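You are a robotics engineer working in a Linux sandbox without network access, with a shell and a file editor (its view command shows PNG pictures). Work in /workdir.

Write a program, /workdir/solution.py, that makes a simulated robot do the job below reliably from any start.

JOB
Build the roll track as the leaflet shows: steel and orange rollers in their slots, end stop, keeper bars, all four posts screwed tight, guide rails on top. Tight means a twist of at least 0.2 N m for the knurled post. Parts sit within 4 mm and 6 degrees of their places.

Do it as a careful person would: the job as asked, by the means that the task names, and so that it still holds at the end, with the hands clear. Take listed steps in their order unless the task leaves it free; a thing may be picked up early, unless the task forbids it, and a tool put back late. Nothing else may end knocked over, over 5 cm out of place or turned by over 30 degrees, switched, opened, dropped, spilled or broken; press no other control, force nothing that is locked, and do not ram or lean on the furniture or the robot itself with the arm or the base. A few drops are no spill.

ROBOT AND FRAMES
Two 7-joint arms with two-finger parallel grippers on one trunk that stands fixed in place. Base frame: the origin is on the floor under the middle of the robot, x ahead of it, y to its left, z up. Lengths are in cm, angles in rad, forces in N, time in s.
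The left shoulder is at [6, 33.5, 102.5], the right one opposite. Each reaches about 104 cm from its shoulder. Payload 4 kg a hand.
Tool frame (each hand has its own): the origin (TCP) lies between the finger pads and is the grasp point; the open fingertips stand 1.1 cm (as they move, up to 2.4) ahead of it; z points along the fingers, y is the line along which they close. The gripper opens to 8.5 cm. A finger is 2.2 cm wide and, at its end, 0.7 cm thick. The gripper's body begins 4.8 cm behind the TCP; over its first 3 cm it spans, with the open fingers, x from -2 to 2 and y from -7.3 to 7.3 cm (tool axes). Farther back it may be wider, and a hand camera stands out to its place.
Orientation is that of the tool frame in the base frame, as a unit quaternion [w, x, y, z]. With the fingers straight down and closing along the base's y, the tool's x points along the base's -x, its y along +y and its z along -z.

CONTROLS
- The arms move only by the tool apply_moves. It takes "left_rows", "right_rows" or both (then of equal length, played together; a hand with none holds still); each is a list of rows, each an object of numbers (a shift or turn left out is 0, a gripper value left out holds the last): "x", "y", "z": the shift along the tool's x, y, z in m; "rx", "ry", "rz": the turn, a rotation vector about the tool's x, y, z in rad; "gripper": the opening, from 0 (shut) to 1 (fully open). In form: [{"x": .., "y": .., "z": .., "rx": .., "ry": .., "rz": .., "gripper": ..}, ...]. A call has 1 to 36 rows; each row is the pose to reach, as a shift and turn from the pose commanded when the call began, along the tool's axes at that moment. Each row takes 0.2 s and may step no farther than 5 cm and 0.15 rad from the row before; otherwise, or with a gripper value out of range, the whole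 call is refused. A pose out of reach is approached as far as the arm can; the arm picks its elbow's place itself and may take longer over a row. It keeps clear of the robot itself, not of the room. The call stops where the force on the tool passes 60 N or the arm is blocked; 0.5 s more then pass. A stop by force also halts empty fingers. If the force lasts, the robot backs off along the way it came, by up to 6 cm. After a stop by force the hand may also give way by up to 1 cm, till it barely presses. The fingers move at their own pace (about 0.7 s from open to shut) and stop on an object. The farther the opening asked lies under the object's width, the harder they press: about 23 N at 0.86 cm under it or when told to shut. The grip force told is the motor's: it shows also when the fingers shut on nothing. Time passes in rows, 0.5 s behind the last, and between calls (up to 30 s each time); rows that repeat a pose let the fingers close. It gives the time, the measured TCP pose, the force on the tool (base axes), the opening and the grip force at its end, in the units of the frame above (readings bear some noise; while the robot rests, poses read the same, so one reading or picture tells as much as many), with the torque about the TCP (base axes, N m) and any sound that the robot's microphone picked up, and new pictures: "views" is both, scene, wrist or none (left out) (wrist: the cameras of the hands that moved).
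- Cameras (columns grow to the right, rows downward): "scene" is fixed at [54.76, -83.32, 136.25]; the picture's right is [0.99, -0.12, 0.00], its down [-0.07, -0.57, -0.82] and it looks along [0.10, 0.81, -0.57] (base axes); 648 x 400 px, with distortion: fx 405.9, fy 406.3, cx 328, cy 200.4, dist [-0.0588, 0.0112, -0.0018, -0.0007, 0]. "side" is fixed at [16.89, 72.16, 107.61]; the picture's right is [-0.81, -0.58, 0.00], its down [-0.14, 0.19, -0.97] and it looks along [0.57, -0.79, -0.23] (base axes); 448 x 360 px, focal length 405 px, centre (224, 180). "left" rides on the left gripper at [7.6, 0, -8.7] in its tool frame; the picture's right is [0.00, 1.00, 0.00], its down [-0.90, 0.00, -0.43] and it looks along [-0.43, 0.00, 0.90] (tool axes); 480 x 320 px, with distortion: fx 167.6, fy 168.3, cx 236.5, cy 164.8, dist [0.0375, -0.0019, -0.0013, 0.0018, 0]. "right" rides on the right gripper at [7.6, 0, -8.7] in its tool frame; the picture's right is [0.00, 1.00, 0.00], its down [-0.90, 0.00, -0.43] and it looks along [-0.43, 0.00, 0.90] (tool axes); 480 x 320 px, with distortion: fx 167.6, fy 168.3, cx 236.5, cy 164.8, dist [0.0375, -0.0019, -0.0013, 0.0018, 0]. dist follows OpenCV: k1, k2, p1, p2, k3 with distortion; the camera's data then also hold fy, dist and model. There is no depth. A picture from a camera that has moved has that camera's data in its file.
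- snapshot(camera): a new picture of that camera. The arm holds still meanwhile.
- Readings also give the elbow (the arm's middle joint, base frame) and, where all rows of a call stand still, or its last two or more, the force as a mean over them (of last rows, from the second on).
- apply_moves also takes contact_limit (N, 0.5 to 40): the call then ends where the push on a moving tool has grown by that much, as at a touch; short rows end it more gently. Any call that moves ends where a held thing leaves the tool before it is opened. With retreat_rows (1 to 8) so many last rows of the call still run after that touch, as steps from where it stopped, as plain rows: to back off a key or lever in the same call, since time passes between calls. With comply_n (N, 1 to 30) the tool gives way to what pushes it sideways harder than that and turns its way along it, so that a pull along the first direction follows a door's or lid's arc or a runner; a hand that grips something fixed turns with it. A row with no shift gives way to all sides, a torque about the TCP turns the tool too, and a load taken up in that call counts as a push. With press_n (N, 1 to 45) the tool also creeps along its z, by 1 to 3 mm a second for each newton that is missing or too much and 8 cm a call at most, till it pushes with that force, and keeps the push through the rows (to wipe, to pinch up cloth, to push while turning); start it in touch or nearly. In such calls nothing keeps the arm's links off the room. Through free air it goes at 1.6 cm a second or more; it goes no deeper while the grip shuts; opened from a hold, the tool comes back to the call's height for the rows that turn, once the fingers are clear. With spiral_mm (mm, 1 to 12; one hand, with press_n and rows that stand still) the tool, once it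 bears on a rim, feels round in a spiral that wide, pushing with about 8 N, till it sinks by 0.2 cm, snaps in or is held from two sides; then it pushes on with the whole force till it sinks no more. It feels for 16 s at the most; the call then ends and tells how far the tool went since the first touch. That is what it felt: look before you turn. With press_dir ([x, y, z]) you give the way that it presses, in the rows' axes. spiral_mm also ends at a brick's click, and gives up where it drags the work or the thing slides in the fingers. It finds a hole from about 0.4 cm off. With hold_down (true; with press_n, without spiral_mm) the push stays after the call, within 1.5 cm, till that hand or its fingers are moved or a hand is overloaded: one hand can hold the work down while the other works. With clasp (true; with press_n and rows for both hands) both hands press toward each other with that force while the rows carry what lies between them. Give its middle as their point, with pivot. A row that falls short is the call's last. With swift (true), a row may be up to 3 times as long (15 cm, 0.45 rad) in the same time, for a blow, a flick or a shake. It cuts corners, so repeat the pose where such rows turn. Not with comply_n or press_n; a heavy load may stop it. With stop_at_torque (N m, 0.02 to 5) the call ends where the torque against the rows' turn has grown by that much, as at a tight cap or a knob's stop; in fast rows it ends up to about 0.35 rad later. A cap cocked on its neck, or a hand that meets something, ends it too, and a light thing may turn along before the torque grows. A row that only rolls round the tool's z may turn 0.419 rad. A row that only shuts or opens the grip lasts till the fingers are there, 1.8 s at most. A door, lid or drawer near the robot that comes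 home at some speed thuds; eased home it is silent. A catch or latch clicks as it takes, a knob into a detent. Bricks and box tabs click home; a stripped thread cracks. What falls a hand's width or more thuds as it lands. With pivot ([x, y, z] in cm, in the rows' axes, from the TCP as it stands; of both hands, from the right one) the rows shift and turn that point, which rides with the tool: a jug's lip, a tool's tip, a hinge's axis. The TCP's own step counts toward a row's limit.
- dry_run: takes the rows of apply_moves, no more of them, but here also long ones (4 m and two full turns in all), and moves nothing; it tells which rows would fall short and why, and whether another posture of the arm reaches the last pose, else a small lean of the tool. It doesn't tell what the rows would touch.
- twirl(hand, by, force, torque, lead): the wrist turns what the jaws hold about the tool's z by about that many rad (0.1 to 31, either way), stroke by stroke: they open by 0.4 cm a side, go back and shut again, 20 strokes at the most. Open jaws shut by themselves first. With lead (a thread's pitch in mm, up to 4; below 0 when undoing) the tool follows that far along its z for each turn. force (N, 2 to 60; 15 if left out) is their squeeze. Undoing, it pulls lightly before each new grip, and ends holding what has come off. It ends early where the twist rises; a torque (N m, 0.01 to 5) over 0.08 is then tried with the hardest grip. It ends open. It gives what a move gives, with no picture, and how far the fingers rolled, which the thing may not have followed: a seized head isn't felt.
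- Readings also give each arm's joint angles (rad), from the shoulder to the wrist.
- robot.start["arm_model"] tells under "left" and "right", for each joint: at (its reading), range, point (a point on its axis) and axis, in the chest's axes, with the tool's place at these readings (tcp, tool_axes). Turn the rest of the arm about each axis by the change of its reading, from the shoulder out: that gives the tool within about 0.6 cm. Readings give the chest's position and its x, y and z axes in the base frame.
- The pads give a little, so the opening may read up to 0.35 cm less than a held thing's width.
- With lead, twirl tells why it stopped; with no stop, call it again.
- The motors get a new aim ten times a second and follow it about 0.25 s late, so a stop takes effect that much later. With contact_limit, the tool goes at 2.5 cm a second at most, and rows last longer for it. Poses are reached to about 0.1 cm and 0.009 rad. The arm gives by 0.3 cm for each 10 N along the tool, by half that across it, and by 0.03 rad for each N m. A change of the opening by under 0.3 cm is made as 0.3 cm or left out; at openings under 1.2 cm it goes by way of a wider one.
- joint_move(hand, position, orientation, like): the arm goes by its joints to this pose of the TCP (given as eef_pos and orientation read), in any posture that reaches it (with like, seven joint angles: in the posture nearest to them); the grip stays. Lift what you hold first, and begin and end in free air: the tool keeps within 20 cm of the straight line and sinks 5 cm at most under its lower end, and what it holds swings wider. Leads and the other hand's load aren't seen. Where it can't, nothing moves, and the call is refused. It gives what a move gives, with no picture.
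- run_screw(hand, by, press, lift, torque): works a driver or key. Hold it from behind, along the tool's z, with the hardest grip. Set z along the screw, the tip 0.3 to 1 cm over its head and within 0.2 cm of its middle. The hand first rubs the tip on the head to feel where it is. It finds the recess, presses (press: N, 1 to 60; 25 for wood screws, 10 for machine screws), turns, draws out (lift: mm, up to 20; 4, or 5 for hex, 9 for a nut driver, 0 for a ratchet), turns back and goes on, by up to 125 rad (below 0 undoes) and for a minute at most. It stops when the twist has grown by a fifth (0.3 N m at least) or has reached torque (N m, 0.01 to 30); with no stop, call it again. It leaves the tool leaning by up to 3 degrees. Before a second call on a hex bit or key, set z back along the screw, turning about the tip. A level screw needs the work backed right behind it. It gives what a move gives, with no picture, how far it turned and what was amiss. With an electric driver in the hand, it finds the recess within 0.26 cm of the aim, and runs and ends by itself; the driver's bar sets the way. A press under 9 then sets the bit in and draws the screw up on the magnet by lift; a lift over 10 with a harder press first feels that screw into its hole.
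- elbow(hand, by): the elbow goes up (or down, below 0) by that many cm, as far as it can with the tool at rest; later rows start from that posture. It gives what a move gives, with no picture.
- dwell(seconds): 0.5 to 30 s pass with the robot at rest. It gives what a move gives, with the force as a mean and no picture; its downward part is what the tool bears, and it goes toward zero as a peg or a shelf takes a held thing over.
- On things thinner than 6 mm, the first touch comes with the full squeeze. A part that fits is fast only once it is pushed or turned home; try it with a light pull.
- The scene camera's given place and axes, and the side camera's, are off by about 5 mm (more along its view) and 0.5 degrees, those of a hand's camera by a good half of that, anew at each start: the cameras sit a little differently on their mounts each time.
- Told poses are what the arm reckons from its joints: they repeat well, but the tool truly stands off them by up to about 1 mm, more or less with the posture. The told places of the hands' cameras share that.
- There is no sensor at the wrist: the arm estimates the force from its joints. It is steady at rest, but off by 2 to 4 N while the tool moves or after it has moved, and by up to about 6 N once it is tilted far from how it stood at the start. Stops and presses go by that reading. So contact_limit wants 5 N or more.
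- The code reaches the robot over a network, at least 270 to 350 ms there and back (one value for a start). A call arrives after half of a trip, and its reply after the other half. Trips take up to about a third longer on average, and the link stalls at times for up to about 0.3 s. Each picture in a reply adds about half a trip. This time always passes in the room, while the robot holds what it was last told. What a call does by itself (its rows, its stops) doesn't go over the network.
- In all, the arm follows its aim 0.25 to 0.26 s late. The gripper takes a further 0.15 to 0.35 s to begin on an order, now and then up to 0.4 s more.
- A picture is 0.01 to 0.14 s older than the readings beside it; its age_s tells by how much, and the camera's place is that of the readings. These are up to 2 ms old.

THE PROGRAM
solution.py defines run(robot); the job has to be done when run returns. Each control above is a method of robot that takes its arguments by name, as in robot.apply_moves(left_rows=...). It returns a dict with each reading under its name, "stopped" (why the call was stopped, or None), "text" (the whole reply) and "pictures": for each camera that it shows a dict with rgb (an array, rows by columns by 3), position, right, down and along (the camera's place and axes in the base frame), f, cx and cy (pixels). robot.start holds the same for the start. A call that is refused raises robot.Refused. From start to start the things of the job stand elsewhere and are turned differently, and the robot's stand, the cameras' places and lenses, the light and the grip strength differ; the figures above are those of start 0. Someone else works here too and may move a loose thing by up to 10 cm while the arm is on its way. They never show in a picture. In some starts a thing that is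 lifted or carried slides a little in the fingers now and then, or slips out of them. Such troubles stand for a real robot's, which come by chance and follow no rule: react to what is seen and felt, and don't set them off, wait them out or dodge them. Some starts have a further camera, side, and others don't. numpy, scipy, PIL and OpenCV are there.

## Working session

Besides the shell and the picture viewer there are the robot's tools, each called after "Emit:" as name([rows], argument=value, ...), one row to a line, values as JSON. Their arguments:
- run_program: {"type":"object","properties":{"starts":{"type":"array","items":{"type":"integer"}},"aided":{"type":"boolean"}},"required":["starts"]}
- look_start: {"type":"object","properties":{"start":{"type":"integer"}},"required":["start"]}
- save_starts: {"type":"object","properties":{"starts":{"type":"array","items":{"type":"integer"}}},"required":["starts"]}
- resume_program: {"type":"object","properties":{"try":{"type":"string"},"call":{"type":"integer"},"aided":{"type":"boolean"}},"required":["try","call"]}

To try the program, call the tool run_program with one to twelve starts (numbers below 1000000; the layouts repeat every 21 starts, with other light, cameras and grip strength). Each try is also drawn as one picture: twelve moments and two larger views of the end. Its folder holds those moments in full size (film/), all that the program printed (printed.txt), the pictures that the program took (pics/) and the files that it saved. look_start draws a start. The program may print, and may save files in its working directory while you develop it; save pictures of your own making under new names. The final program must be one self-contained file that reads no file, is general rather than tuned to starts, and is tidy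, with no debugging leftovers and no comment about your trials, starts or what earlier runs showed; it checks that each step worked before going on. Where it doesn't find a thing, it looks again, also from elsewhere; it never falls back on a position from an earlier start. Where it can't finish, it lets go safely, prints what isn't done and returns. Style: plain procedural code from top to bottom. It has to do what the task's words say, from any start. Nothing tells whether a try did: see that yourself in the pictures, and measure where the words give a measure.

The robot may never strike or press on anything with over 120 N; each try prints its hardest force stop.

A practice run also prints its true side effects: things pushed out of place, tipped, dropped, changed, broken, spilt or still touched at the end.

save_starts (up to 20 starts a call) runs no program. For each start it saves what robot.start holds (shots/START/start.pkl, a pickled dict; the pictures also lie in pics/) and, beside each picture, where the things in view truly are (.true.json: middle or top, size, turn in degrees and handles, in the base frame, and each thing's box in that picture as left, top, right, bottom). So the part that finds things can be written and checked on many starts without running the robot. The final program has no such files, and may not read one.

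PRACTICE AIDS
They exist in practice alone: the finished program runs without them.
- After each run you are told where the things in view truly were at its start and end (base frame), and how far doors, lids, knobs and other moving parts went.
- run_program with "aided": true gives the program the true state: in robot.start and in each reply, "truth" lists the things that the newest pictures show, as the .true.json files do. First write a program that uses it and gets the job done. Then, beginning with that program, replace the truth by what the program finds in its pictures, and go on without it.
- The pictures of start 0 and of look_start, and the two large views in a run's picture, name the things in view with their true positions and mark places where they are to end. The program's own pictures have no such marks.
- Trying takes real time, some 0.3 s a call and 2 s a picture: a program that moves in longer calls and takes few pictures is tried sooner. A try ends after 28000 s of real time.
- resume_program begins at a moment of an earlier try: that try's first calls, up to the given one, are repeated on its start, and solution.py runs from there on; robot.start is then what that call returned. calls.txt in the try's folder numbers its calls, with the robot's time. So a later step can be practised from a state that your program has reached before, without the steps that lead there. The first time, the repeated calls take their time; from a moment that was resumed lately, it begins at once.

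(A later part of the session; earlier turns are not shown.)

```bash
cd /workdir && cat src/b_vision.py
```

```text
# ---------------------------------------------------------------- pictures

CAMERA_MOUNT = (7.6, 0, -8.7)


def ramp(value, low, high):
    return np.clip((value - low) / (high - low), 0, 1)


def camera(view):
    return view["slack"] @ view["told"] @ world["mount"][view["hand"]]


def pixels(view, points):
    """Pixels of points that are given in the camera's axes."""
    depth = np.maximum(points[..., 2], 1e-3)
    x, y = np.clip(points[..., 0] / depth, -2.2, 2.2), np.clip(points[..., 1] / depth, -2.2, 2.2)
    k1, k2, p1, p2 = view["dist"][:4]
    r = x * x + y * y
    scale = 1 + k1 * r + k2 * r * r
    return np.stack([x * scale + 2 * p1 * x * y + p2 * (r + 2 * x * x),
                     y * scale + p1 * (r + 2 * y * y) + 2 * p2 * x * y], -1) * view["focal"] + view["centre"]


def project(view, points):
    return pixels(view, apply(inv(camera(view)), points))


def sample(image, places, method=cv2.INTER_LINEAR):
    return cv2.remap(image, places.astype(np.float32), None, method)


def bench_grid(height, step=0.25):
    x, y = np.meshgrid(np.arange(40, 100, step), np.arange(-72, 72, step), indexing="ij")
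    return np.stack([x, y, np.full_like(x, BENCH + height)], -1)


def uncovered(view, hulls):
    """1 at the pixels that lie clear of these convex bodies, else 0."""
    covered = np.zeros(view["image"].shape[:2], np.uint8)
    for points in hulls:
        cv2.fillConvexPoly(covered, cv2.convexHull(project(view, points).round().astype(np.int32)), 1)
    return 1 - cv2.dilate(covered, np.ones((7, 7), np.uint8)).astype(np.float32)


def make_view(hand, picture, tool, width):
    """A picture with its camera, the pixels that the gripper leaves open, and a map for each colour."""
    told = np.eye(4)
    told[:3, :3] = Rotation.from_matrix(np.array([picture[k] for k in ("right", "down", "along")]).T).as_matrix()
    told[:3, 3] = apply(tool, CAMERA_MOUNT)
    rgb = picture["rgb"].astype(np.float32)
    view = {"hand": hand, "told": told, "slack": np.eye(4), "image": cv2.GaussianBlur(rgb, (0, 0), 0.6),
            "focal": np.array([picture["f"], picture.get("fy", picture["f"])]),
            "centre": np.array([picture["cx"], picture["cy"]]), "dist": picture.get("dist", np.zeros(5))}
    view["open"] = np.pad(uncovered(view, [apply(tool, corners(s)) for s in gripper_shape(width)])[5:-5, 5:-5], 5)

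    # Colours are judged against the bench top, which takes out the light and the camera's cast.
    log = np.log(cv2.GaussianBlur(rgb, (0, 0), 0.9) + 8)
    tones = np.dstack([log[..., 0] - log[..., 1], log[..., 2] - log[..., 1], log.max(2)])
    places = project(view, bench_grid(0, 1.0)[12:50, 14:-14])
    seen = sample(tones, places)[sample(view["open"], places) > 0.99]
    bench = world["bench tone"].setdefault(hand, np.median(seen, 0))
    alike = seen[norm((seen - bench)[:, :2], axis=1) < 0.08]
    red, blue, light = np.moveaxis(tones - (np.median(alike, 0) if len(alike) > 30 else bench), 2, 0)
    grey = ramp(blue - red - 0.06 * light, 0.07, 0.15) * ramp(red, -0.3, -0.2)
    view["colours"] = {
        "blue": ramp(-red, 0.15, 0.3) * ramp(blue, 0.15, 0.3),
        "green": ramp(-red, 0.15, 0.35) * ramp(-blue, -0.08, 0.05),
        "orange": ramp(red, 0.33, 0.5),
        "brass": ramp(np.maximum(0.3 * light, 1.1 * light) - blue, 0.15, 0.35) * ramp(-red, -0.48, -0.36) * ramp(red, -0.1, 0.02),
        "yellow": ramp(-blue, 0.12, 0.25) * ramp(light, -0.4, -0.15) * ramp(-np.abs(red), -0.3, -0.18),
        "steel": grey * ramp(light, -1.3, -0.9),
        "iron": grey * ramp(-light, -0.1, 0.15),
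        "dark": grey * ramp(-light, 0.5, 0.9),
        "bench": ramp(-np.hypot(red, blue), -0.08, -0.04) * ramp(light, -0.7, -0.4),
    }
    return view


# ---------------------------------------------------------------- fitting shapes to pictures

def cast(parts, origin, rays):
    """Depth, colour and surface normal of what each ray meets first."""
    depth = np.full(len(rays), 1e9)
    colours = np.full(len(rays), "", "U8")
    normals = np.zeros((len(rays), 3))
    for part in parts:
        start, local = apply(inv(part["pose"]), origin), rays @ part["pose"][:3, :3] + 1e-12
        ends = (np.array(BOUNDS[part["kind"]])[:, None] - start) / local
        index = np.flatnonzero(ends.min(0).max(1) <= ends.max(0).min(1))
        way = local[index]
        for centre, half, axis, colour in SHAPES[part["kind"]] if len(index) else ():
            offset = start - centre
            ends = np.array([(-half - offset) / way, (half - offset) / way])
            near, far = ends.min(0), ends.max(0)
            if axis is None:
                enter, leave, normal = near.max(1), far.min(1), np.eye(3)[near.argmax(1)]
            else:
                across = np.arange(3) != axis
                radius = half[across][0]
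                a, b = (way[:, across] ** 2).sum(1), way[:, across] @ offset[across]
                square = b * b - a * (offset[across] @ offset[across] - radius ** 2)
                root = np.sqrt(np.maximum(square, 0))
                enter = np.maximum((-b - root) / a, near[:, axis])
                leave = np.minimum(np.where(square > 0, (root - b) / a, -1e9), far[:, axis])
                normal = np.where((enter > near[:, axis])[:, None],
                                  (offset + way * enter[:, None]) * across / radius, np.eye(3)[axis])
            hit = (enter <= leave) & (enter > 0) & (enter < depth[index] - 1e-6)
            depth[index[hit]], colours[index[hit]] = enter[hit], colour
            normals[index[hit]] = normal[hit] @ part["pose"][:3, :3].T
    return depth, colours, normals


def outline(kind, eye, gap):
    """Points and tangents along a shape's edges, and along its contours as seen from eye."""
    def spread(length, least):
        count = max(least, int(length / gap))
        return (np.arange(count)[:, None] + 0.5) / max(count, 1) * 2 - 1

    axes = np.eye(3)
    points, tangents = [], []
    for centre, half, axis, _ in SHAPES[kind]:
        for a in range(3) if axis is None else [axis]:
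            b, c = (a + 1) % 3, (a + 2) % 3
            if axis is None:
                offsets = [s * half[b] * axes[b] + t * half[c] * axes[c] for s in (-1, 1) for t in (-1, 1)]
            else:
                look = eye - centre
                opening = np.arccos(min(1, half[b] / (np.hypot(look[b], look[c]) + 1e-9)))
                offsets = [half[b] * (np.cos(t) * axes[b] + np.sin(t) * axes[c])
                           for t in np.arctan2(look[c], look[b]) + np.array([-opening, opening])]
                t = np.pi * spread(6.3 * half[b], 16)
                for end in (-half[a], half[a]) if half[a] > 0.01 else (0,):
                    points.append(centre + end * axes[a] + half[b] * (np.cos(t) * axes[b] + np.sin(t) * axes[c]))
                    tangents.append(np.cos(t) * axes[c] - np.sin(t) * axes[b])
            for offset in offsets:
                steps = spread(2 * half[a], 2 if axis is None else 0) * (half[a] - 0.1)
                points.append(centre + offset + steps * axes[a])
                tangents.append(np.tile(axes[a], (len(steps), 1)))
    return np.vstack(points), np.vstack(tangents)


def visible_edges(part, view, scene):
    """A part's edge points that the view shows: places in the part, normals in the picture, colours on both sides."""
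    eye = camera(view)[:3, 3]
    pose = part["pose"]
    gap = np.clip(norm(eye - pose[:3, 3]) / 70, 0.2, 0.6)
    local, tangents = outline(part["kind"], apply(inv(pose), eye), gap)
    points, tangents = apply(pose, local), tangents @ pose[:3, :3].T
    places = project(view, points)
    distance = norm(points - eye, axis=1)
    rays = (points - eye) / distance[:, None]
    aside = np.cross(rays, tangents)
    keep = (sample(view["open"], places[None])[0] > 0.99) & (norm(aside, axis=1) > 0.25) & (distance < 48)
    local, points, tangents, places, distance, rays, aside = (
        v[keep] for v in (local, points, tangents, places, distance, rays, aside))
    aside /= norm(aside, axis=1)[:, None] * view["focal"][0]
    depth, colours, faces = cast(scene, eye, np.vstack([rays, rays - aside, rays + aside]))
    depth, colours, faces = depth.reshape(3, -1), colours.reshape(3, -1), faces.reshape(3, -1, 3)
    keep = (depth[0] > distance - 0.06) & (np.abs(depth[1:] - distance).min(0) < 0.9)
    keep &= depth[1:].min(0) > distance - 1.5
    keep &= ((colours[1] != colours[2]) | (np.abs((faces[1] * faces[2]).sum(1)) < 0.8)
             | (np.abs(depth[1] - depth[2]) > 1.5))
    normals = (project(view, points + 0.01 * tangents) - places)[:, ::-1] * (-1, 1)
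    normals /= norm(normals, axis=1)[:, None] + 1e-12
    return local[keep], normals[keep], colours[1][keep], colours[2][keep]


def colour_step(view, lines, behind, ahead):
    """How well each spot on the search lines shows the change from one colour to the other."""
    step = np.zeros(lines.shape[:2])
    for name in set(behind) | set(ahead):
        if name in view["colours"]:
            sign = (ahead == name).astype(float) - (behind == name)
            step += sign[:, None] * sample(view["colours"][name], lines)
    sides = np.isin(behind, list(view["colours"])).astype(int) + np.isin(ahead, list(view["colours"]))
    return (step[:, 6:] - step[:, :-6]) / np.maximum(sides, 1)[:, None]


def find_edges(view, places, normals, behind, ahead, reach):
    """Offset along each normal to the picture's edge, and its weight: by colour from afar, then by contrast."""
    offsets = np.arange(-reach - 2, reach + 2.01, 0.5)
    lines = places[:, None] + offsets[:, None] * normals[:, None]
    if reach > 3:
        strength = colour_step(view, lines, behind, ahead)
    else:
        along = normals[:, None, ::-1] * (1, -1)
        image = sum(sample(view["image"], lines + k * along, cv2.INTER_CUBIC) for k in (-1, 0, 1)) / 3
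        strength = norm(image[:, 4:-2] - image[:, 2:-4], axis=2) / 25
    offsets = offsets[3:-3]
    peaks = (strength[:, 1:-1] >= strength[:, :-2]) & (strength[:, 1:-1] > strength[:, 2:])
    merit = np.where(peaks, strength[:, 1:-1] * np.exp(-0.5 * (offsets[1:-1] / reach) ** 2), 0)
    best = merit.argmax(1) + 1
    a, b, c = (strength[np.arange(len(best)), best + k] for k in (-1, 0, 1))
    found = offsets[best] + np.clip(0.25 * (a - c) / np.minimum(a - 2 * b + c, -1e-6), -0.5, 0.5)
    return found, (merit.max(1) > 0) * np.clip(b, 0, 1) / (1 + (found / (0.4 * reach)) ** 2)


def fit(parts, views, freedom, pivot=None, mounts=False, reaches=(9, 7, 5, 4, 2.5, 2, 1.5, 1.5)):
    """Moves the parts till their edges lie on those in the views; with mounts, the cameras' mounts too.

    freedom is the doubt in shift and turn. Each part turns about its own place, or all as one about pivot.
    Gives how closely the edges agree in the end, from 0 to 1.
    """
    scene = parts + others(*parts)
    pivots = [rigid(p["pose"][:3, 3]) if pivot is None else pivot for p in parts]
    blocks = [i if pivot is None else 0 for i in range(len(parts))]
    doubt = np.array([freedom] * len(parts) + [np.array([0.25, 0.25, 0.6] + [0.006] * 3) * (1 if mounts else 1e-4)] * 2
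                     + [np.array([0.04] * 3 + [0.0005] * 3) * (1 if mounts else 1e-3)] * len(views)).ravel()
    total = np.zeros(len(doubt))
    edges = {}
    for stage, reach in enumerate(reaches):
        matrix, vector, agreement = np.diag(doubt ** -2), -total * doubt ** -2, []
        for v, view in enumerate(views):
            eye = camera(view)
            for i, part in enumerate(parts):
                if stage % 2 == 0:
                    edges[v, i] = visible_edges(part, view, scene)
                local, normals, behind, ahead = edges[v, i]
                if len(local) < 4:
                    continue
                points = apply(part["pose"], local)
                places = project(view, points)
                offsets, weights = find_edges(view, places, normals, behind, ahead, reach)
                slope = np.stack([((project(view, points + d) - places) * normals).sum(1)
                                  for d in np.eye(3) * 1e-3], 1) * 1e3
                rows = np.zeros((len(points), len(doubt)))
                for block, about, sign in ((blocks[i], pivots[i], 1), (len(parts) + (view["hand"] == "left"), eye, -1),
                                           (len(parts) + 2 + v, rigid(eye[:3, 3]), -1)):
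                    rows[:, 6 * block:6 * block + 3] = sign * slope @ about[:3, :3]
                    rows[:, 6 * block + 3:6 * block + 6] = sign * np.cross(points - about[:3, 3], slope) @ about[:3, :3]
                matrix += rows.T @ (rows * weights[:, None])
                vector += rows.T @ (weights * offsets)
                agreement += list(weights)
        step = np.linalg.solve(matrix, vector)
        total += step
        nudges = [rigid(s[:3], s[3:]) for s in step.reshape(-1, 6)]
        for part, about, block in zip(parts, pivots, blocks):
            part["pose"] = about @ nudges[block] @ inv(about) @ part["pose"]
        if mounts:
            for view, nudge in zip(views, nudges[len(parts) + 2:]):
                about = rigid(camera(view)[:3, 3])
                view["slack"] = about @ nudge @ inv(about) @ view["slack"]
            for hand, nudge in zip(("right", "left"), nudges[len(parts):]):
                world["mount"][hand] = world["mount"][hand] @ nudge
    return sum(agreement) / (len(agreement) + 8)


def support(parts, views):
    """For the parts' visible edge points: how well the views show each, and its weight, which favours the ends."""
    scene = parts + others(*parts)
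    shown, weights = [], []
    for view, part in product(views, parts):
        local, normals, behind, ahead = visible_edges(part, view, scene)
        keep = (behind != ahead) & (behind != "hole") & (ahead != "hole")
        if keep.any():
            places = project(view, apply(part["pose"], local[keep]))
            lines = places[:, None] + np.arange(-2.5, 2.6, 0.5)[:, None] * normals[keep, None]
            shown += list(ramp(colour_step(view, lines, behind[keep], ahead[keep]).max(1), 0.1, 0.5))
            along = project(view, apply(part["pose"], local[keep] + (0.01, 0, 0))) - places
            across = ((along * normals[keep]).sum(1) / (norm(along, axis=1) + 1e-9)) ** 2
            weights += list(1 + across * (6 if part["kind"] in BARS else 0))
    return np.array(shown), np.array(weights)


def match(parts, views):
    """How well the views show the parts at their poses, from 0 to 1."""
    shown, weights = support(parts, views)
    return shown @ weights / (weights.sum() + 8)


def slide_along(part, views):
    """Moves a part along its length to where the views show the most of it."""
    start = part["pose"]
    poses = [start @ rigid((shift, 0, 0)) for shift in np.arange(-9, 9.1, 0.3)]
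    merits = []
    for pose in poses:
        place(part, pose)
        shown, weights = support([part], views)
        merits.append((shown - 0.5) @ weights)
    place(part, poses[np.argmax(merits)])


# ---------------------------------------------------------------- finding parts

SEEN = 0.45
# Doubt in shift and turn: of a part that lies level, and of one that has fallen.
LEVEL = (2.0, 2.0, 0.01, 1e-4, 1e-4, 0.2)
FALLEN = (2.0, 2.0, 2.0, 0.2, 0.2, 0.2)
# How many pixels off an edge is looked for, stage by stage, when a fit is already close.
CLOSE = (3, 2.5, 2.5, 2, 1.5, 1.5)


def rests(kind):
    """The poses in which a part can lie on the bench, the proper one first."""
    if "roller" in kind:
        return [rigid((0, 0, 2.35))]
    turns = {"frame": [], "post": [(0, rad(100), 0)], "end stop": [(np.pi / 2, 0, 0), (0, np.pi / 2, 0)]}
    poses = [np.eye(4)] + [rigid(turn=turn) for turn in turns.get(kind, [(np.pi / 2, 0, 0)])]
    return [raised(pose, -apply(pose, BODIES[kind])[:, 2].min()) for pose in poses]


def bench_map(views, colour, height, unseen, known=()):
    """How much each place at this height over the bench shows the colour, apart from the known parts."""
    hulls = [apply(p["pose"], corners(solid)) for p in known for solid in SHAPES[p["kind"]] if solid[3] == colour]
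    total, seen = 0.01 * unseen, 0.01
    for view in views:
        places = project(view, bench_grid(height))
        weight = sample(view["open"] * uncovered(view, hulls), places)
        total, seen = total + weight * sample(view["colours"][colour], places), seen + weight
    return total / seen


def guesses(part, rest, views, near, radius):
    """Free poses at which the part's footprint fits the colour map, the best first."""
    kind = part["kind"]
    colour = SHAPES[kind][0][3]
    span = int(norm(np.abs(extent(SHAPES[kind], rest)).max(0)[:2]) * 4) + 7
    x, y = np.meshgrid(*[np.arange(-span, span + 1) / 4] * 2, indexing="ij")
    eye = np.array([0, 0, 1e4])
    rays = np.c_[x.ravel(), y.ravel(), np.zeros(x.size)] - eye
    depth, colours, _ = cast([{"kind": kind, "pose": rest}], eye, rays / 1e4)
    inside = (colours == colour).reshape(x.shape).astype(np.float32)
    ring = cv2.dilate(inside, np.ones((11, 11))) - cv2.dilate(inside, np.ones((3, 3)))
    kernel = inside / inside.sum() - 0.8 * ring / ring.sum()
    height = np.mean(1e4 - depth[colours == colour])
    shown = bench_map(views, colour, 0.6 * height + 0.4 * extent(SHAPES[kind], rest)[0][2], 0.2, others(*group(part)))
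    yaws = np.arange(0.0, 180 if np.allclose(inside, inside[::-1]) else 360, 4)
    scores = [cv2.filter2D(shown, -1, cv2.warpAffine(kernel, cv2.getRotationMatrix2D((span, span), yaw, 1), x.shape))
              for yaw in yaws]
    grid = bench_grid(0)
    best, turn = np.max(scores, 0), np.argmax(scores, 0)
    best[norm(grid[..., :2] - near[:2], axis=2) > radius] = 0
    while best.max() > 0.2:
        cell = np.unravel_index(best.argmax(), best.shape)
        best[norm(grid - grid[cell], axis=2) < 2.5] = 0
        for flip in (0, np.pi) if kind == "frame" else (0,):
            pose = flat(*grid[cell], rad(yaws[turn[cell]]) + flip) @ rest
            if kind == "frame" or overlap({"kind": kind, "pose": pose}) < 0.25:
                yield pose


def settle(part, views, freedom=LEVEL):
    """Fits a part to the views; gives how well they then show it."""
    fit(group(part), views, freedom, rigid(middle(part)))
    return match(group(part), views)


def track(part, views):
    """Measures a part anew about where it is thought to be; gives how well the views show it."""
    before = part["pose"]
    score, pose = settle(part, views), part["pose"]
    if score < 0.85 and part["kind"] != "post":
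        slide_along(part, views)
        other = settle(part, views)
        if other > score + 0.08:
            note("along", round(score, 2), round(other, 2), (part["pose"] - pose)[:3, 3].round(2))
            score, pose = other, part["pose"]
    note("track", part["kind"], round(score, 2), (pose - before)[:3, 3].round(2), round(np.degrees(wrap(yaw_of(pose) - yaw_of(before))), 2))
    place(part, before if score < SEEN else pose)
    return score


def fallen_starts(part, views, radius):
    """Poses from which to fit a part that may lie any way up, and on top of other things."""
    near, top = middle(part), bodies(others(part))[:, 2].max() - BENCH
    starts = [part["pose"]]
    for rest, height in product(rests(part["kind"]), np.arange(0, top + 0.5, 1.5)):
        slant = min(height / (0.4 * np.ptp(extent(SHAPES[part["kind"]], rest), axis=0)[0]), 0.5)
        for guess in islice(guesses(part, raised(rest, height), views, near, radius), 2):
            centre = flat(*middle({**part, "pose": guess}), yaw_of(guess @ inv(rest)))
            starts += [centre @ rigid(turn=(0, pitch, 0)) @ inv(centre) @ guess for pitch in {0, -slant, slant}]
    return starts


def find(part, views, radius, anyhow=False, least=1.1):
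    """Searches the views for a part: on the bench the right way up, or else anyhow."""
    kind, before = part["kind"], part["pose"]
    part["lost"] = True
    level = LEVEL[:2] + (0.3 if "roller" in kind else 0.01,) + LEVEL[3:]
    trials = [(guess, level) for guess in islice(guesses(part, rests(kind)[0], views, middle(part), radius), 4)]
    if anyhow:
        trials.append((before, LEVEL))
    if anyhow and kind != "frame":
        trials += [(start, FALLEN) for start in fallen_starts(part, views, radius)]
    best, pose = least, before
    for start, freedom in trials:
        place(part, start)
        if settle(part, views, freedom) < 0.35:
            continue
        agreement = fit(group(part), views, freedom, rigid(middle(part)), reaches=CLOSE)
        score = match(group(part), views)
        merit = score + 2 * agreement - 0.25 * (freedom is FALLEN)
        if merit > best and score > SEEN and overlap(part) < 0.1:
            best, pose = merit, part["pose"]
        if best > 2.0:
            break
    note("find", kind, len(trials), round(best, 2), middle({**part, "pose": pose}).round(2), pose[2, :3].round(2), round(np.degrees(yaw_of(pose))))
    part["lost"] = pose is before
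    place(part, pose)


def in_view(part, views):
    """Whether some view has a good share of the part in the open."""
    points = body(part)[::20]
    return any(sample(view["open"], project(view, points)[None]).mean() > 0.5
               and norm(camera(view)[:3, 3] - middle(part)) < 42 for view in views)
```

```bash
cd /workdir && cat src/c_arms.py
```

```text
# ---------------------------------------------------------------- arms

POSTURE = [0.0, 0.8, -0.4, 1.0, 0.2, 1.35, 1.2]


def read(reply):
    """Keeps the poses of the tools and of what they hold up to date."""
    world["reply"] = reply
    for hand in SIDE:
        w, x, y, z = reply[hand + "_orientation"]
        world["tool"][hand] = rigid(reply[hand + "_eef_pos"], Rotation.from_quat([x, y, z, w]).as_rotvec())
        for part in load(hand):
            part["pose"] = world["tool"][hand] @ part["grip"]
            if opening(hand) < part["width"] - 0.5:
                let_go(part)
                part["lost"] = True
                raise Setback("the %s slipped out of the fingers" % part["kind"])
    return reply


def call(control, **arguments):
    return read(getattr(world["robot"], control)(**arguments))


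def load(hand):
    return [part for part in world["parts"] if part.get("hand") == hand]


def let_go(part):
    part["hand"] = None


def opening(hand):
    return world["reply"][hand + "_width"]


def row(step=np.eye(4), width=None):
    values = dict(zip(("x", "y", "z", "rx", "ry", "rz"), np.r_[step[:3, 3] / 100, turn_of(step)].tolist()))
    return values if width is None else {**values, "gripper": float(np.clip(width / 8.5, 0, 1))}


def set_opening(hand, width):
    call("apply_moves", **{hand + "_rows": [row(width=width)]})
    return opening(hand)


def look(hand):
    picture = call("apply_moves", **{hand + "_rows": [row()]}, views="wrist")["pictures"][hand]
    return make_view(hand, picture, world["tool"][hand], opening(hand))


def tool_pose(point, yaw, lean, width=8.5):
    """The tool with its fingertips at point; its camera stands out toward yaw, and its wrist leans the other way."""
    return flat(*point, yaw) @ rigid(turn=(0, -lean, 0)) @ rigid(turn=(np.pi, 0, 0)) @ rigid((0, 0, -fingertip(width)))


def twist(hand, pose):
    """How far the pose turns the wrist from the middle of its working range."""
    return wrap(yaw_of(pose) + SIDE[hand] * rad(45))


def in_reach(hand, pose):
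    shoulder = np.array(world["reply"]["chest position"]) + (6, 33.5 * SIDE[hand], 0)
    return norm(apply(pose, (0, 0, -31)) - shoulder) < 72.3 and abs(twist(hand, pose)) < rad(105)


def move(goals, width=None, pace=2.5, **options):
    """Eases the hands to their goal poses, at pace cm a row; tells whether they got there without a stop."""
    ways = {hand: inv(world["tool"][hand]) @ goal for hand, goal in goals.items()}
    count = int(np.ceil(max(max(norm(way[:3, 3]) / pace, norm(turn_of(way)) / 0.095, 2) for way in ways.values())))
    shares = np.arange(count + 1) / count
    shares = shares if "contact_limit" in options else shares ** 2 * (3 - 2 * shares)
    for first in range(0, count, 36):
        rows = {}
        for hand, way in ways.items():
            path = [rigid(way[:3, 3] * share, turn_of(way) * share) for share in shares[first:first + 37]]
            rows[hand + "_rows"] = [row(inv(path[0]) @ pose, width) for pose in path[1:]]
        reply = call("apply_moves", **rows, **options)
        if reply["stopped"] or any("out of reach" in key for key in reply):
            return False
    return True


def lower(hand, goal, limit=8):
    """Goes down gently; tells whether the hand got there. A touch counts when it is felt twice at one height."""
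    height = np.inf
    while not move({hand: goal}, pace=0.5, contact_limit=limit):
        height, last = world["tool"][hand][2, 3], height
        if height > last - 0.3:
            return False
    return True


def roll_by(hand, angle, **options):
    """Rolls the tool about its z."""
    steps = np.linspace(0, angle, int(abs(angle) / 0.2) + 2)[1:]
    call("apply_moves", **{hand + "_rows": [{"rz": float(step)} for step in steps]}, **options)


def swing(hand, goal):
    """Goes to a pose high over the bench by the joints, into the arm's working posture."""
    x, y, z, w = Rotation.from_matrix(goal[:3, :3]).as_quat().tolist()
    try:
        call("joint_move", hand=hand, position=goal[:3, 3].tolist(), orientation=[w, x, y, z], like=POSTURE)
    except world["robot"].Refused:
        move({hand: goal})


def underside(hand, pose, width=0.0):
    """Height of the lowest point of the hand and its load at this pose."""
    return min([extent(hand_shape(width), pose)[0][2]]
               + [apply(pose @ part["grip"], BODIES[part["kind"]])[:, 2].min() for part in load(hand)])


def above_all(hand, pose, room=2.2):
    """The pose, raised as far as is needed for the hand and its load to pass over everything on the bench."""
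    top = bodies(others(*load(hand)))[:, 2].max(initial=BENCH + 6.6)
    return raised(pose, max(0.0, top + room - underside(hand, pose)))


def lift(hand, room=2.2):
    goal = above_all(hand, world["tool"][hand], room)
    if goal[2, 3] > world["tool"][hand][2, 3] + 0.6:
        move({hand: goal}, pace=1.5)


def fly(hand, goal, width=None):
    """Goes to a pose above everything on the bench; by the joints where the straight way fails."""
    tool = world["tool"][hand]
    turn = twist(hand, goal) - twist(hand, tool)
    if abs(turn) > 2.4:
        move({hand: flat(*tool[:3, 3], turn / 2) @ rigid(-tool[:3, 3]) @ tool})
    if not move({hand: goal}, width):
        lift(hand, 10)
        swing(hand, raised(goal, 8))
        if not move({hand: goal}, width):
            raise Setback("the %s hand did not get to its place" % hand)


def retire(hand):
    """Takes a hand out of the way."""
    rest = tool_pose((48, 42 * SIDE[hand], BENCH + 24), -SIDE[hand] * rad(45), rad(10))
    if norm((rest - world["tool"][hand])[:3, 3]) > 3:
        lift(hand)
        fly(hand, rest)


def travel(hand, goal, width=None):
    """Takes the hand over everything on the bench to goal, or to the place above it."""
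    retire("left" if hand == "right" else "right")
    lift(hand)
    fly(hand, above_all(hand, goal), width)
```

```bash
cd /workdir && sed -n 1,300p src/d_job.py
```

```text
# ---------------------------------------------------------------- looking over the bench

# Where the left hand's fingertips go (x, y, height), with yaw and lean in degrees; the right hand mirrors it.
VIEWPOINTS = [(66, 22, 19, 90, 10), (66, 24, 21, 150, 0), (63, 20, 19, 0, 20), (56, 42, 22, 0, 15),
              (70, 46, 20, 60, 20), (50, 18, 20, 0, 20), (72, 24, 20, 20, 30)]


def viewpoint(hand, x, y, height, yaw, lean):
    return tool_pose((x, y * SIDE[hand], BENCH + height), -SIDE[hand] * rad(yaw), rad(lean))


def look_with_both(spot):
    for hand in SIDE:
        lift(hand)
    move({hand: viewpoint(hand, *spot) for hand in SIDE})
    return [look(hand) for hand in SIDE]


def lost_parts():
    return [part for part in world["parts"] if part.get("lost")]


def survey():
    """Finds all parts from several sides, and learns how the hand cameras sit on their mounts."""
    for hand in SIDE:
        swing(hand, viewpoint(hand, *VIEWPOINTS[0]))
    views = []
    for count, spot in enumerate(VIEWPOINTS, 1):
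        views += look_with_both(spot)
        if count < 4:
            continue
        for kinds, least in ((("frame",) + BARS, 0.7), (SHAPES, 1.1)):
            for part in lost_parts():
                if part["kind"] in kinds:
                    find(part, views, 70, least=least)
            fit(others(), views, (1, 1, 0.005, 1e-4, 1e-4, 0.1), mounts=True, reaches=(4, 4, 2.5, 2.5, 2, 1.5, 1.5))
        note("mounts", [(h, m[:3, 3].round(2), turn_of(m).round(4)) for h, m in world["mount"].items()], len(others()))
        if not lost_parts():
            world["free"] = bench_map(views, "bench", 0, 0.0) > 0.5
            world["home"] = world["frame"]["pose"]
            return
    raise RuntimeError("the %s was not found" % lost_parts()[0]["kind"])


def recheck(views):
    """Searches for what is lost, and confirms everything else that the views show. Tells whether all is found."""
    frame = world["frame"]
    if frame["lost"] or (in_view(frame, views) and track(frame, views) < SEEN):
        find(frame, views, 20, anyhow=True)
    if frame["lost"]:
        return False
    for radius in (20, 70) if len(views) > 4 else (20,):
        for part in lost_parts():
            find(part, views, radius, anyhow=True)
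    for part in others(frame):
        if "seat" in part:
            shown, _ = support([part], views)
            if len(shown) > 30 and shown.mean() < 0.2:
                del part["seat"]
                find(part, views, 20, anyhow=True)
        elif in_view(part, views):
            score = track(part, views)
            if score < 0.5:
                find(part, views, 20, anyhow=True)
                part["lost"] &= score < 0.3
    return not lost_parts()


def look_around(centre):
    """Looks at a place from three sides, and then over the whole bench for as long as something is missing."""
    hand = "left" if centre[1] > 0 else "right"
    x, y = np.clip(centre[0], 58, 74), min(abs(centre[1]), 44)
    views = []
    for spot in ((x - 8, y - 12, 20, 0, 20), (x - 16, y + 6, 20, 0, 20), (min(x - 2, 62), y + 14, 20, 90, 15)):
        travel(hand, viewpoint(hand, *spot), 8.5)
        views.append(look(hand))
    for spots in (VIEWPOINTS[:3], VIEWPOINTS[3:], ()):
        if recheck(views):
            return
        views += [view for spot in spots for view in look_with_both(spot)]
    raise RuntimeError("the %s was not found" % lost_parts()[0]["kind"])


# ---------------------------------------------------------------- taking and setting down

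def holds(point, width, leans, up=(0, 0, 0), yaws=(0, 180), shifts=(0,), turn_over=None):
    """Ways to hold a part: fingertips at point, the wrist toward the z of the turn up, the pads width apart.

    turn_over is the yaw, lean and roll of the tool at which a part that lay wrongly is let go. Angles in degrees.
    """
    return [{"tool": rigid(point, rad(up)) @ tool_pose((shift, 0, 0), rad(yaw), rad(lean), width), "width": width,
             "up": rigid(turn=rad(up))[:3, 2], "cost": 0.03 * abs(shift) + 0.002 * lean, "turn over": turn_over}
            for yaw, lean, shift in product(yaws, leans, shifts)]


def bar_holds(height, tips):
    shifts = (0, 2, -2, 4, -4, 6, -6)
    return holds((0, 0, tips), 1.6, (10,), shifts=shifts) + [
        hold for side in (1, -1)
        for hold in holds((0, 0.15 * side, height / 2), height, (5,), (-90 * side, 0, 0), shifts=shifts, turn_over=(0, 5, 50))]


HOLDS = {
    "frame": [hold for y in SIDES for hold in holds((1.3, y, 1.5), 1.6, (20, 30, 40))],
    "steel roller": holds((0, 0, -0.7), 3.6, (15, 20, 25, 32), shifts=(0, 1.5, -1.5)),
    "orange roller": holds((0, 0, -0.7), 3.6, (15, 20, 25, 32), shifts=(0, 1.5, -1.5)),
    "end stop": holds((0, 0, 3.0), 2.2, (15, 25, 35, 45)) + [
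        hold for side in (1, -1)
        for hold in holds((0, -0.2 * side, 2.5), 5.0, (-20,), (-90 * side, 0, 0), turn_over=(90, 70, 0))
        + holds((side, 0, 2.5), 2.2, (-20,), (0, 90 * side, 0), turn_over=(90, 70, 0))],
    "keeper bar": bar_holds(0.9, 0.4),
    "guide rail": bar_holds(1.2, 0.45),
    "post": holds((0, 0, 0.7), 2.6, (0,), yaws=range(0, 360, 15))
    + holds((0.6, 0, 1.3), 2.6, (-15, -5, 5), (0, -90, 0), yaws=(0,), turn_over=(90, 72, 0))
    + holds((0.6, 0, 1.0), 2.6, (20,), (0, -90, 0), yaws=(180,), turn_over=(140, 10, 0))
    + holds((0.4, 0, 3.0), 6.0, (0,), (0, -90, 0), yaws=(90, 270), turn_over=(45, 0, 0)),
}


def grips(part, hands):
    """The ways to take the part as it lies, each with its cost, hand, tool pose, opening and hold."""
    around = bodies(others(part))
    around = around[norm(around - middle(part), axis=1) < 28]
    plans = []
    for hand, hold, gap in product(hands, HOLDS[part["kind"]], (1.6, 1.0)):
        pose, shape = part["pose"] @ hold["tool"], hand_shape(hold["width"] + gap)
        upward = part["pose"][2, :3] @ hold["up"]
        if upward > 0.68 and in_reach(hand, raised(pose, 11)) and extent(shape, pose)[0][2] > BENCH + 0.05:
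            room = min(clearance(shape, raised(pose, up), around) for up in (0, 2, 4))
            cost = (hold["cost"] + 0.02 * abs(twist(hand, pose)) - 0.2 * gap - min(room, 0.5) - 2 * min(room, 0) - upward
                    + 0.01 * (pose[0, 3] - SIDE[hand] * pose[1, 3]))
            plans.append((cost, hand, pose, hold["width"] + gap, hold))
    return sorted(plans, key=lambda plan: plan[0])


def plan_grip(part, hands):
    plans = grips(part, hands)
    if not plans:
        raise RuntimeError("the %s is out of reach" % part["kind"])
    note("plan", part["kind"], plans[0][1], round(plans[0][0], 2), plans[0][3], plans[0][2][:3, 3].round(2), round(np.degrees(yaw_of(plans[0][2]))), plans[0][4]["turn over"])
    return plans[0][1:]


def grasp(part, hands):
    """Looks at the part from just above, comes down on it and shuts the fingers. Gives the hand and the hold."""
    kind = part["kind"]
    world["busy"] = part
    hand, pose, wide, hold = plan_grip(part, hands)
    travel(hand, pose, wide)
    if track(part, [look(hand)]) < 0.35:
        raise Setback("the %s is not where it was" % kind)
    hand, pose, wide, hold = plan_grip(part, hands)
    travel(hand, pose, wide)
    if not lower(hand, pose):
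        raise Setback("the fingers met something on the way to the %s" % kind)
    aimed = part["pose"]
    gripped = -0.45 < set_opening(hand, 0) - hold["width"] < 0.25
    if gripped and kind != "post":
        track(part, [look(hand)])
    if not gripped or norm((part["pose"] - aimed)[:3, 3]) > 1.0:
        set_opening(hand, max(wide, opening(hand) + 0.6))
        raise Setback("the fingers missed the %s" % kind)
    return hand, hold


def pick(part, hands):
    hand, hold = grasp(part, hands)
    grip = inv(world["tool"][hand]) @ part["pose"]
    part.update(hand=hand, hold=hold, grip=grip, taken=grip, width=opening(hand))
    if not move({hand: raised(world["tool"][hand], 1.0)}, pace=0.4, contact_limit=15):
        release(part, 1.0)
        raise Setback("the %s does not come free" % part["kind"])
    return hand


def measure_grip(part, view):
    """Measures how the part sits in the fingers, where it may have slid or tipped; gives how well it is seen."""
    tool = world["tool"][part["hand"]]
    pads, taken = tool @ rigid((0, 0, 1.8)), tool @ part["taken"]
    trials = []
    for shift, pitch in product((0, -1, 1), (0, -0.15, 0.15, -0.35, 0.35)):
        part["pose"] = pads @ rigid((shift, 0, 0), (0, pitch, 0)) @ inv(pads) @ taken
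        trials.append((fit([part], [view], (0.5, 0.1, 0.5, 0.01, 0.1, 0.01), pads), part["pose"]))
    loose, pose = max(trials, key=lambda trial: trial[0])
    slide = inv(pads) @ pose @ inv(taken) @ pads
    part["pose"] = taken
    firm = fit([part], [view], (0.5, 0.1, 0.03, 0.001, 0.001, 0.01), pads)
    note("grip", part["kind"], round(firm, 2), round(match([part], [view]), 2), (inv(tool) @ part["pose"] - part["taken"])[:3, 3].round(2), "loose", round(loose, 2), slide[:3, 3].round(2), np.degrees(turn_of(slide))[1].round(1))
    if loose > firm + 0.1 and (abs(slide[0, 3]) > 0.4 or slide[2, 3] > 0.55 or abs(turn_of(slide)[1]) > rad(2.5)):
        note("SLID")
        part["pose"] = pose
    part["grip"] = inv(tool) @ part["pose"]
    return match([part], [view])


def tool_for(part, target):
    """The tool pose that puts the held part at target, whichever way round suits the wrist."""
    hand = part["hand"]
    turns = rad(np.arange(0, 360, 15 if part["kind"] == "post" else 180))
    wanted = -SIDE[hand] * rad(90 if part["kind"] == "post" else 45)
    poses = [target @ flat(0, 0, 0, turn) @ inv(part["grip"]) for turn in turns]
    return min(poses, key=lambda pose: abs(wrap(yaw_of(pose) - wanted)))


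def release(part, by):
    hand = part["hand"]
    let_go(part)
    set_opening(hand, part["width"] + by)


def laying_pose(part, x, y):
    """The tool pose that lays the held part on the bench at this place, the right way up or on its way there."""
    hand = part["hand"]
    if part["hold"]["turn over"]:
        yaw, lean, roll = rad(part["hold"]["turn over"])
        tool = tool_pose((0, 0, 0), -SIDE[hand] * yaw, lean) @ rigid(turn=(-SIDE[hand] * roll, 0, 0))
    else:
        tool = tool_for(part, np.eye(4))
    centre = middle({**part, "pose": tool @ part["grip"]})
    return rigid((x - centre[0], y - centre[1], BENCH - underside(hand, tool, part["width"] + 1.0))) @ tool


def parking_place(part):
    """A free stretch of bench toward the holding hand's end, with room for the part and the hand."""
    hand, kind = part["hand"], part["kind"]
    around = bodies(others(part))[::3]
    room = cv2.distanceTransform(world["free"].astype(np.uint8), cv2.DIST_L2, 5) / 4
    origin = laying_pose(part, 0, 0)
    places = []
    for x, y in product(np.arange(56, 72, 2.0), SIDE[hand] * np.arange(20, 62, 1.0)):
        tool = rigid((x, y, 0)) @ origin
        cells = np.round((apply(tool @ part["grip"], BODIES[kind])[:, :2] - bench_grid(0)[0, 0, :2]) * 4).astype(int)
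        free = room[tuple(np.clip(cells, 0, np.array(room.shape) - 1).T)].min()
        if free > 0.5 and in_reach(hand, raised(tool, 11)):
            gap = min(clearance(SHAPES[kind], tool @ part["grip"], around),
                      3 * clearance(hand_shape(part["width"] + 1.0), tool, around))
            places.append((min(gap, 3.5) + min(free, 2.0 if kind in BARS else 5.0) + 0.02 * abs(y) - 0.01 * x, x, y))
    if not places:
        raise RuntimeError("there is no room to set down the %s" % kind)
    return max(places)[1:]


def set_down(part):
    hand = part["hand"]
    x, y = parking_place(part)
    travel(hand, laying_pose(part, x, y))
    measure_grip(part, look(hand))
    goal = laying_pose(part, x, y)
    lower(hand, goal, 6)
    laid = world["tool"][hand][2, 3] < goal[2, 3] + 0.8 and not part["hold"]["turn over"]
    release(part, 1.0)
    move({hand: world["tool"][hand] @ rigid((0, 0, -3))}, pace=0.7)
    lift(hand)
    if not laid:
        raise Setback("the %s does not yet lie as it should" % part["kind"])
    part["pose"] = flat(*part["pose"][:2, 3], BENCH - BOUNDS[part["kind"]][0][2], yaw_of(part["pose"]))


def in_the_frame(part, pose):
    """Whether a part lies within the room that the frame takes at this pose."""
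    return clearance([box((0, 0, 2), (30.8, 15.8, 8), "blue")], pose, body(part)) < 0.6


def tidy(*spared):
    """Lays every loose part that has toppled or come to lie on the work back on the bench, from the top down."""
    for part in sorted(loose_parts(), key=lambda p: -middle(p)[2]):
        astray = (part["pose"][2, 2] < 0.99 or body(part)[:, 2].min() > BENCH + 1.0
                  or in_the_frame(part, world["frame"]["pose"]))
        if astray and not any(part is p for p in spared):
            pick(part, SIDE)
            set_down(part)


def empty(hand):
    for part in load(hand):
        set_down(part)


def recover():
    """After a setback: empties the hands and finds out how things stand."""
    for hand in SIDE:
        empty(hand)
    if "seat" not in world["busy"]:
        world["busy"]["lost"] = True
    look_around(middle(world["busy"]))


def persist(step):
    for attempt in range(10):
        try:
            if attempt:
                recover()
            return step()
        except Setback as setback:
            note("SETBACK", setback)
            reason = str(setback)
    raise RuntimeError(reason)


# ---------------------------------------------------------------- moving the frame
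```

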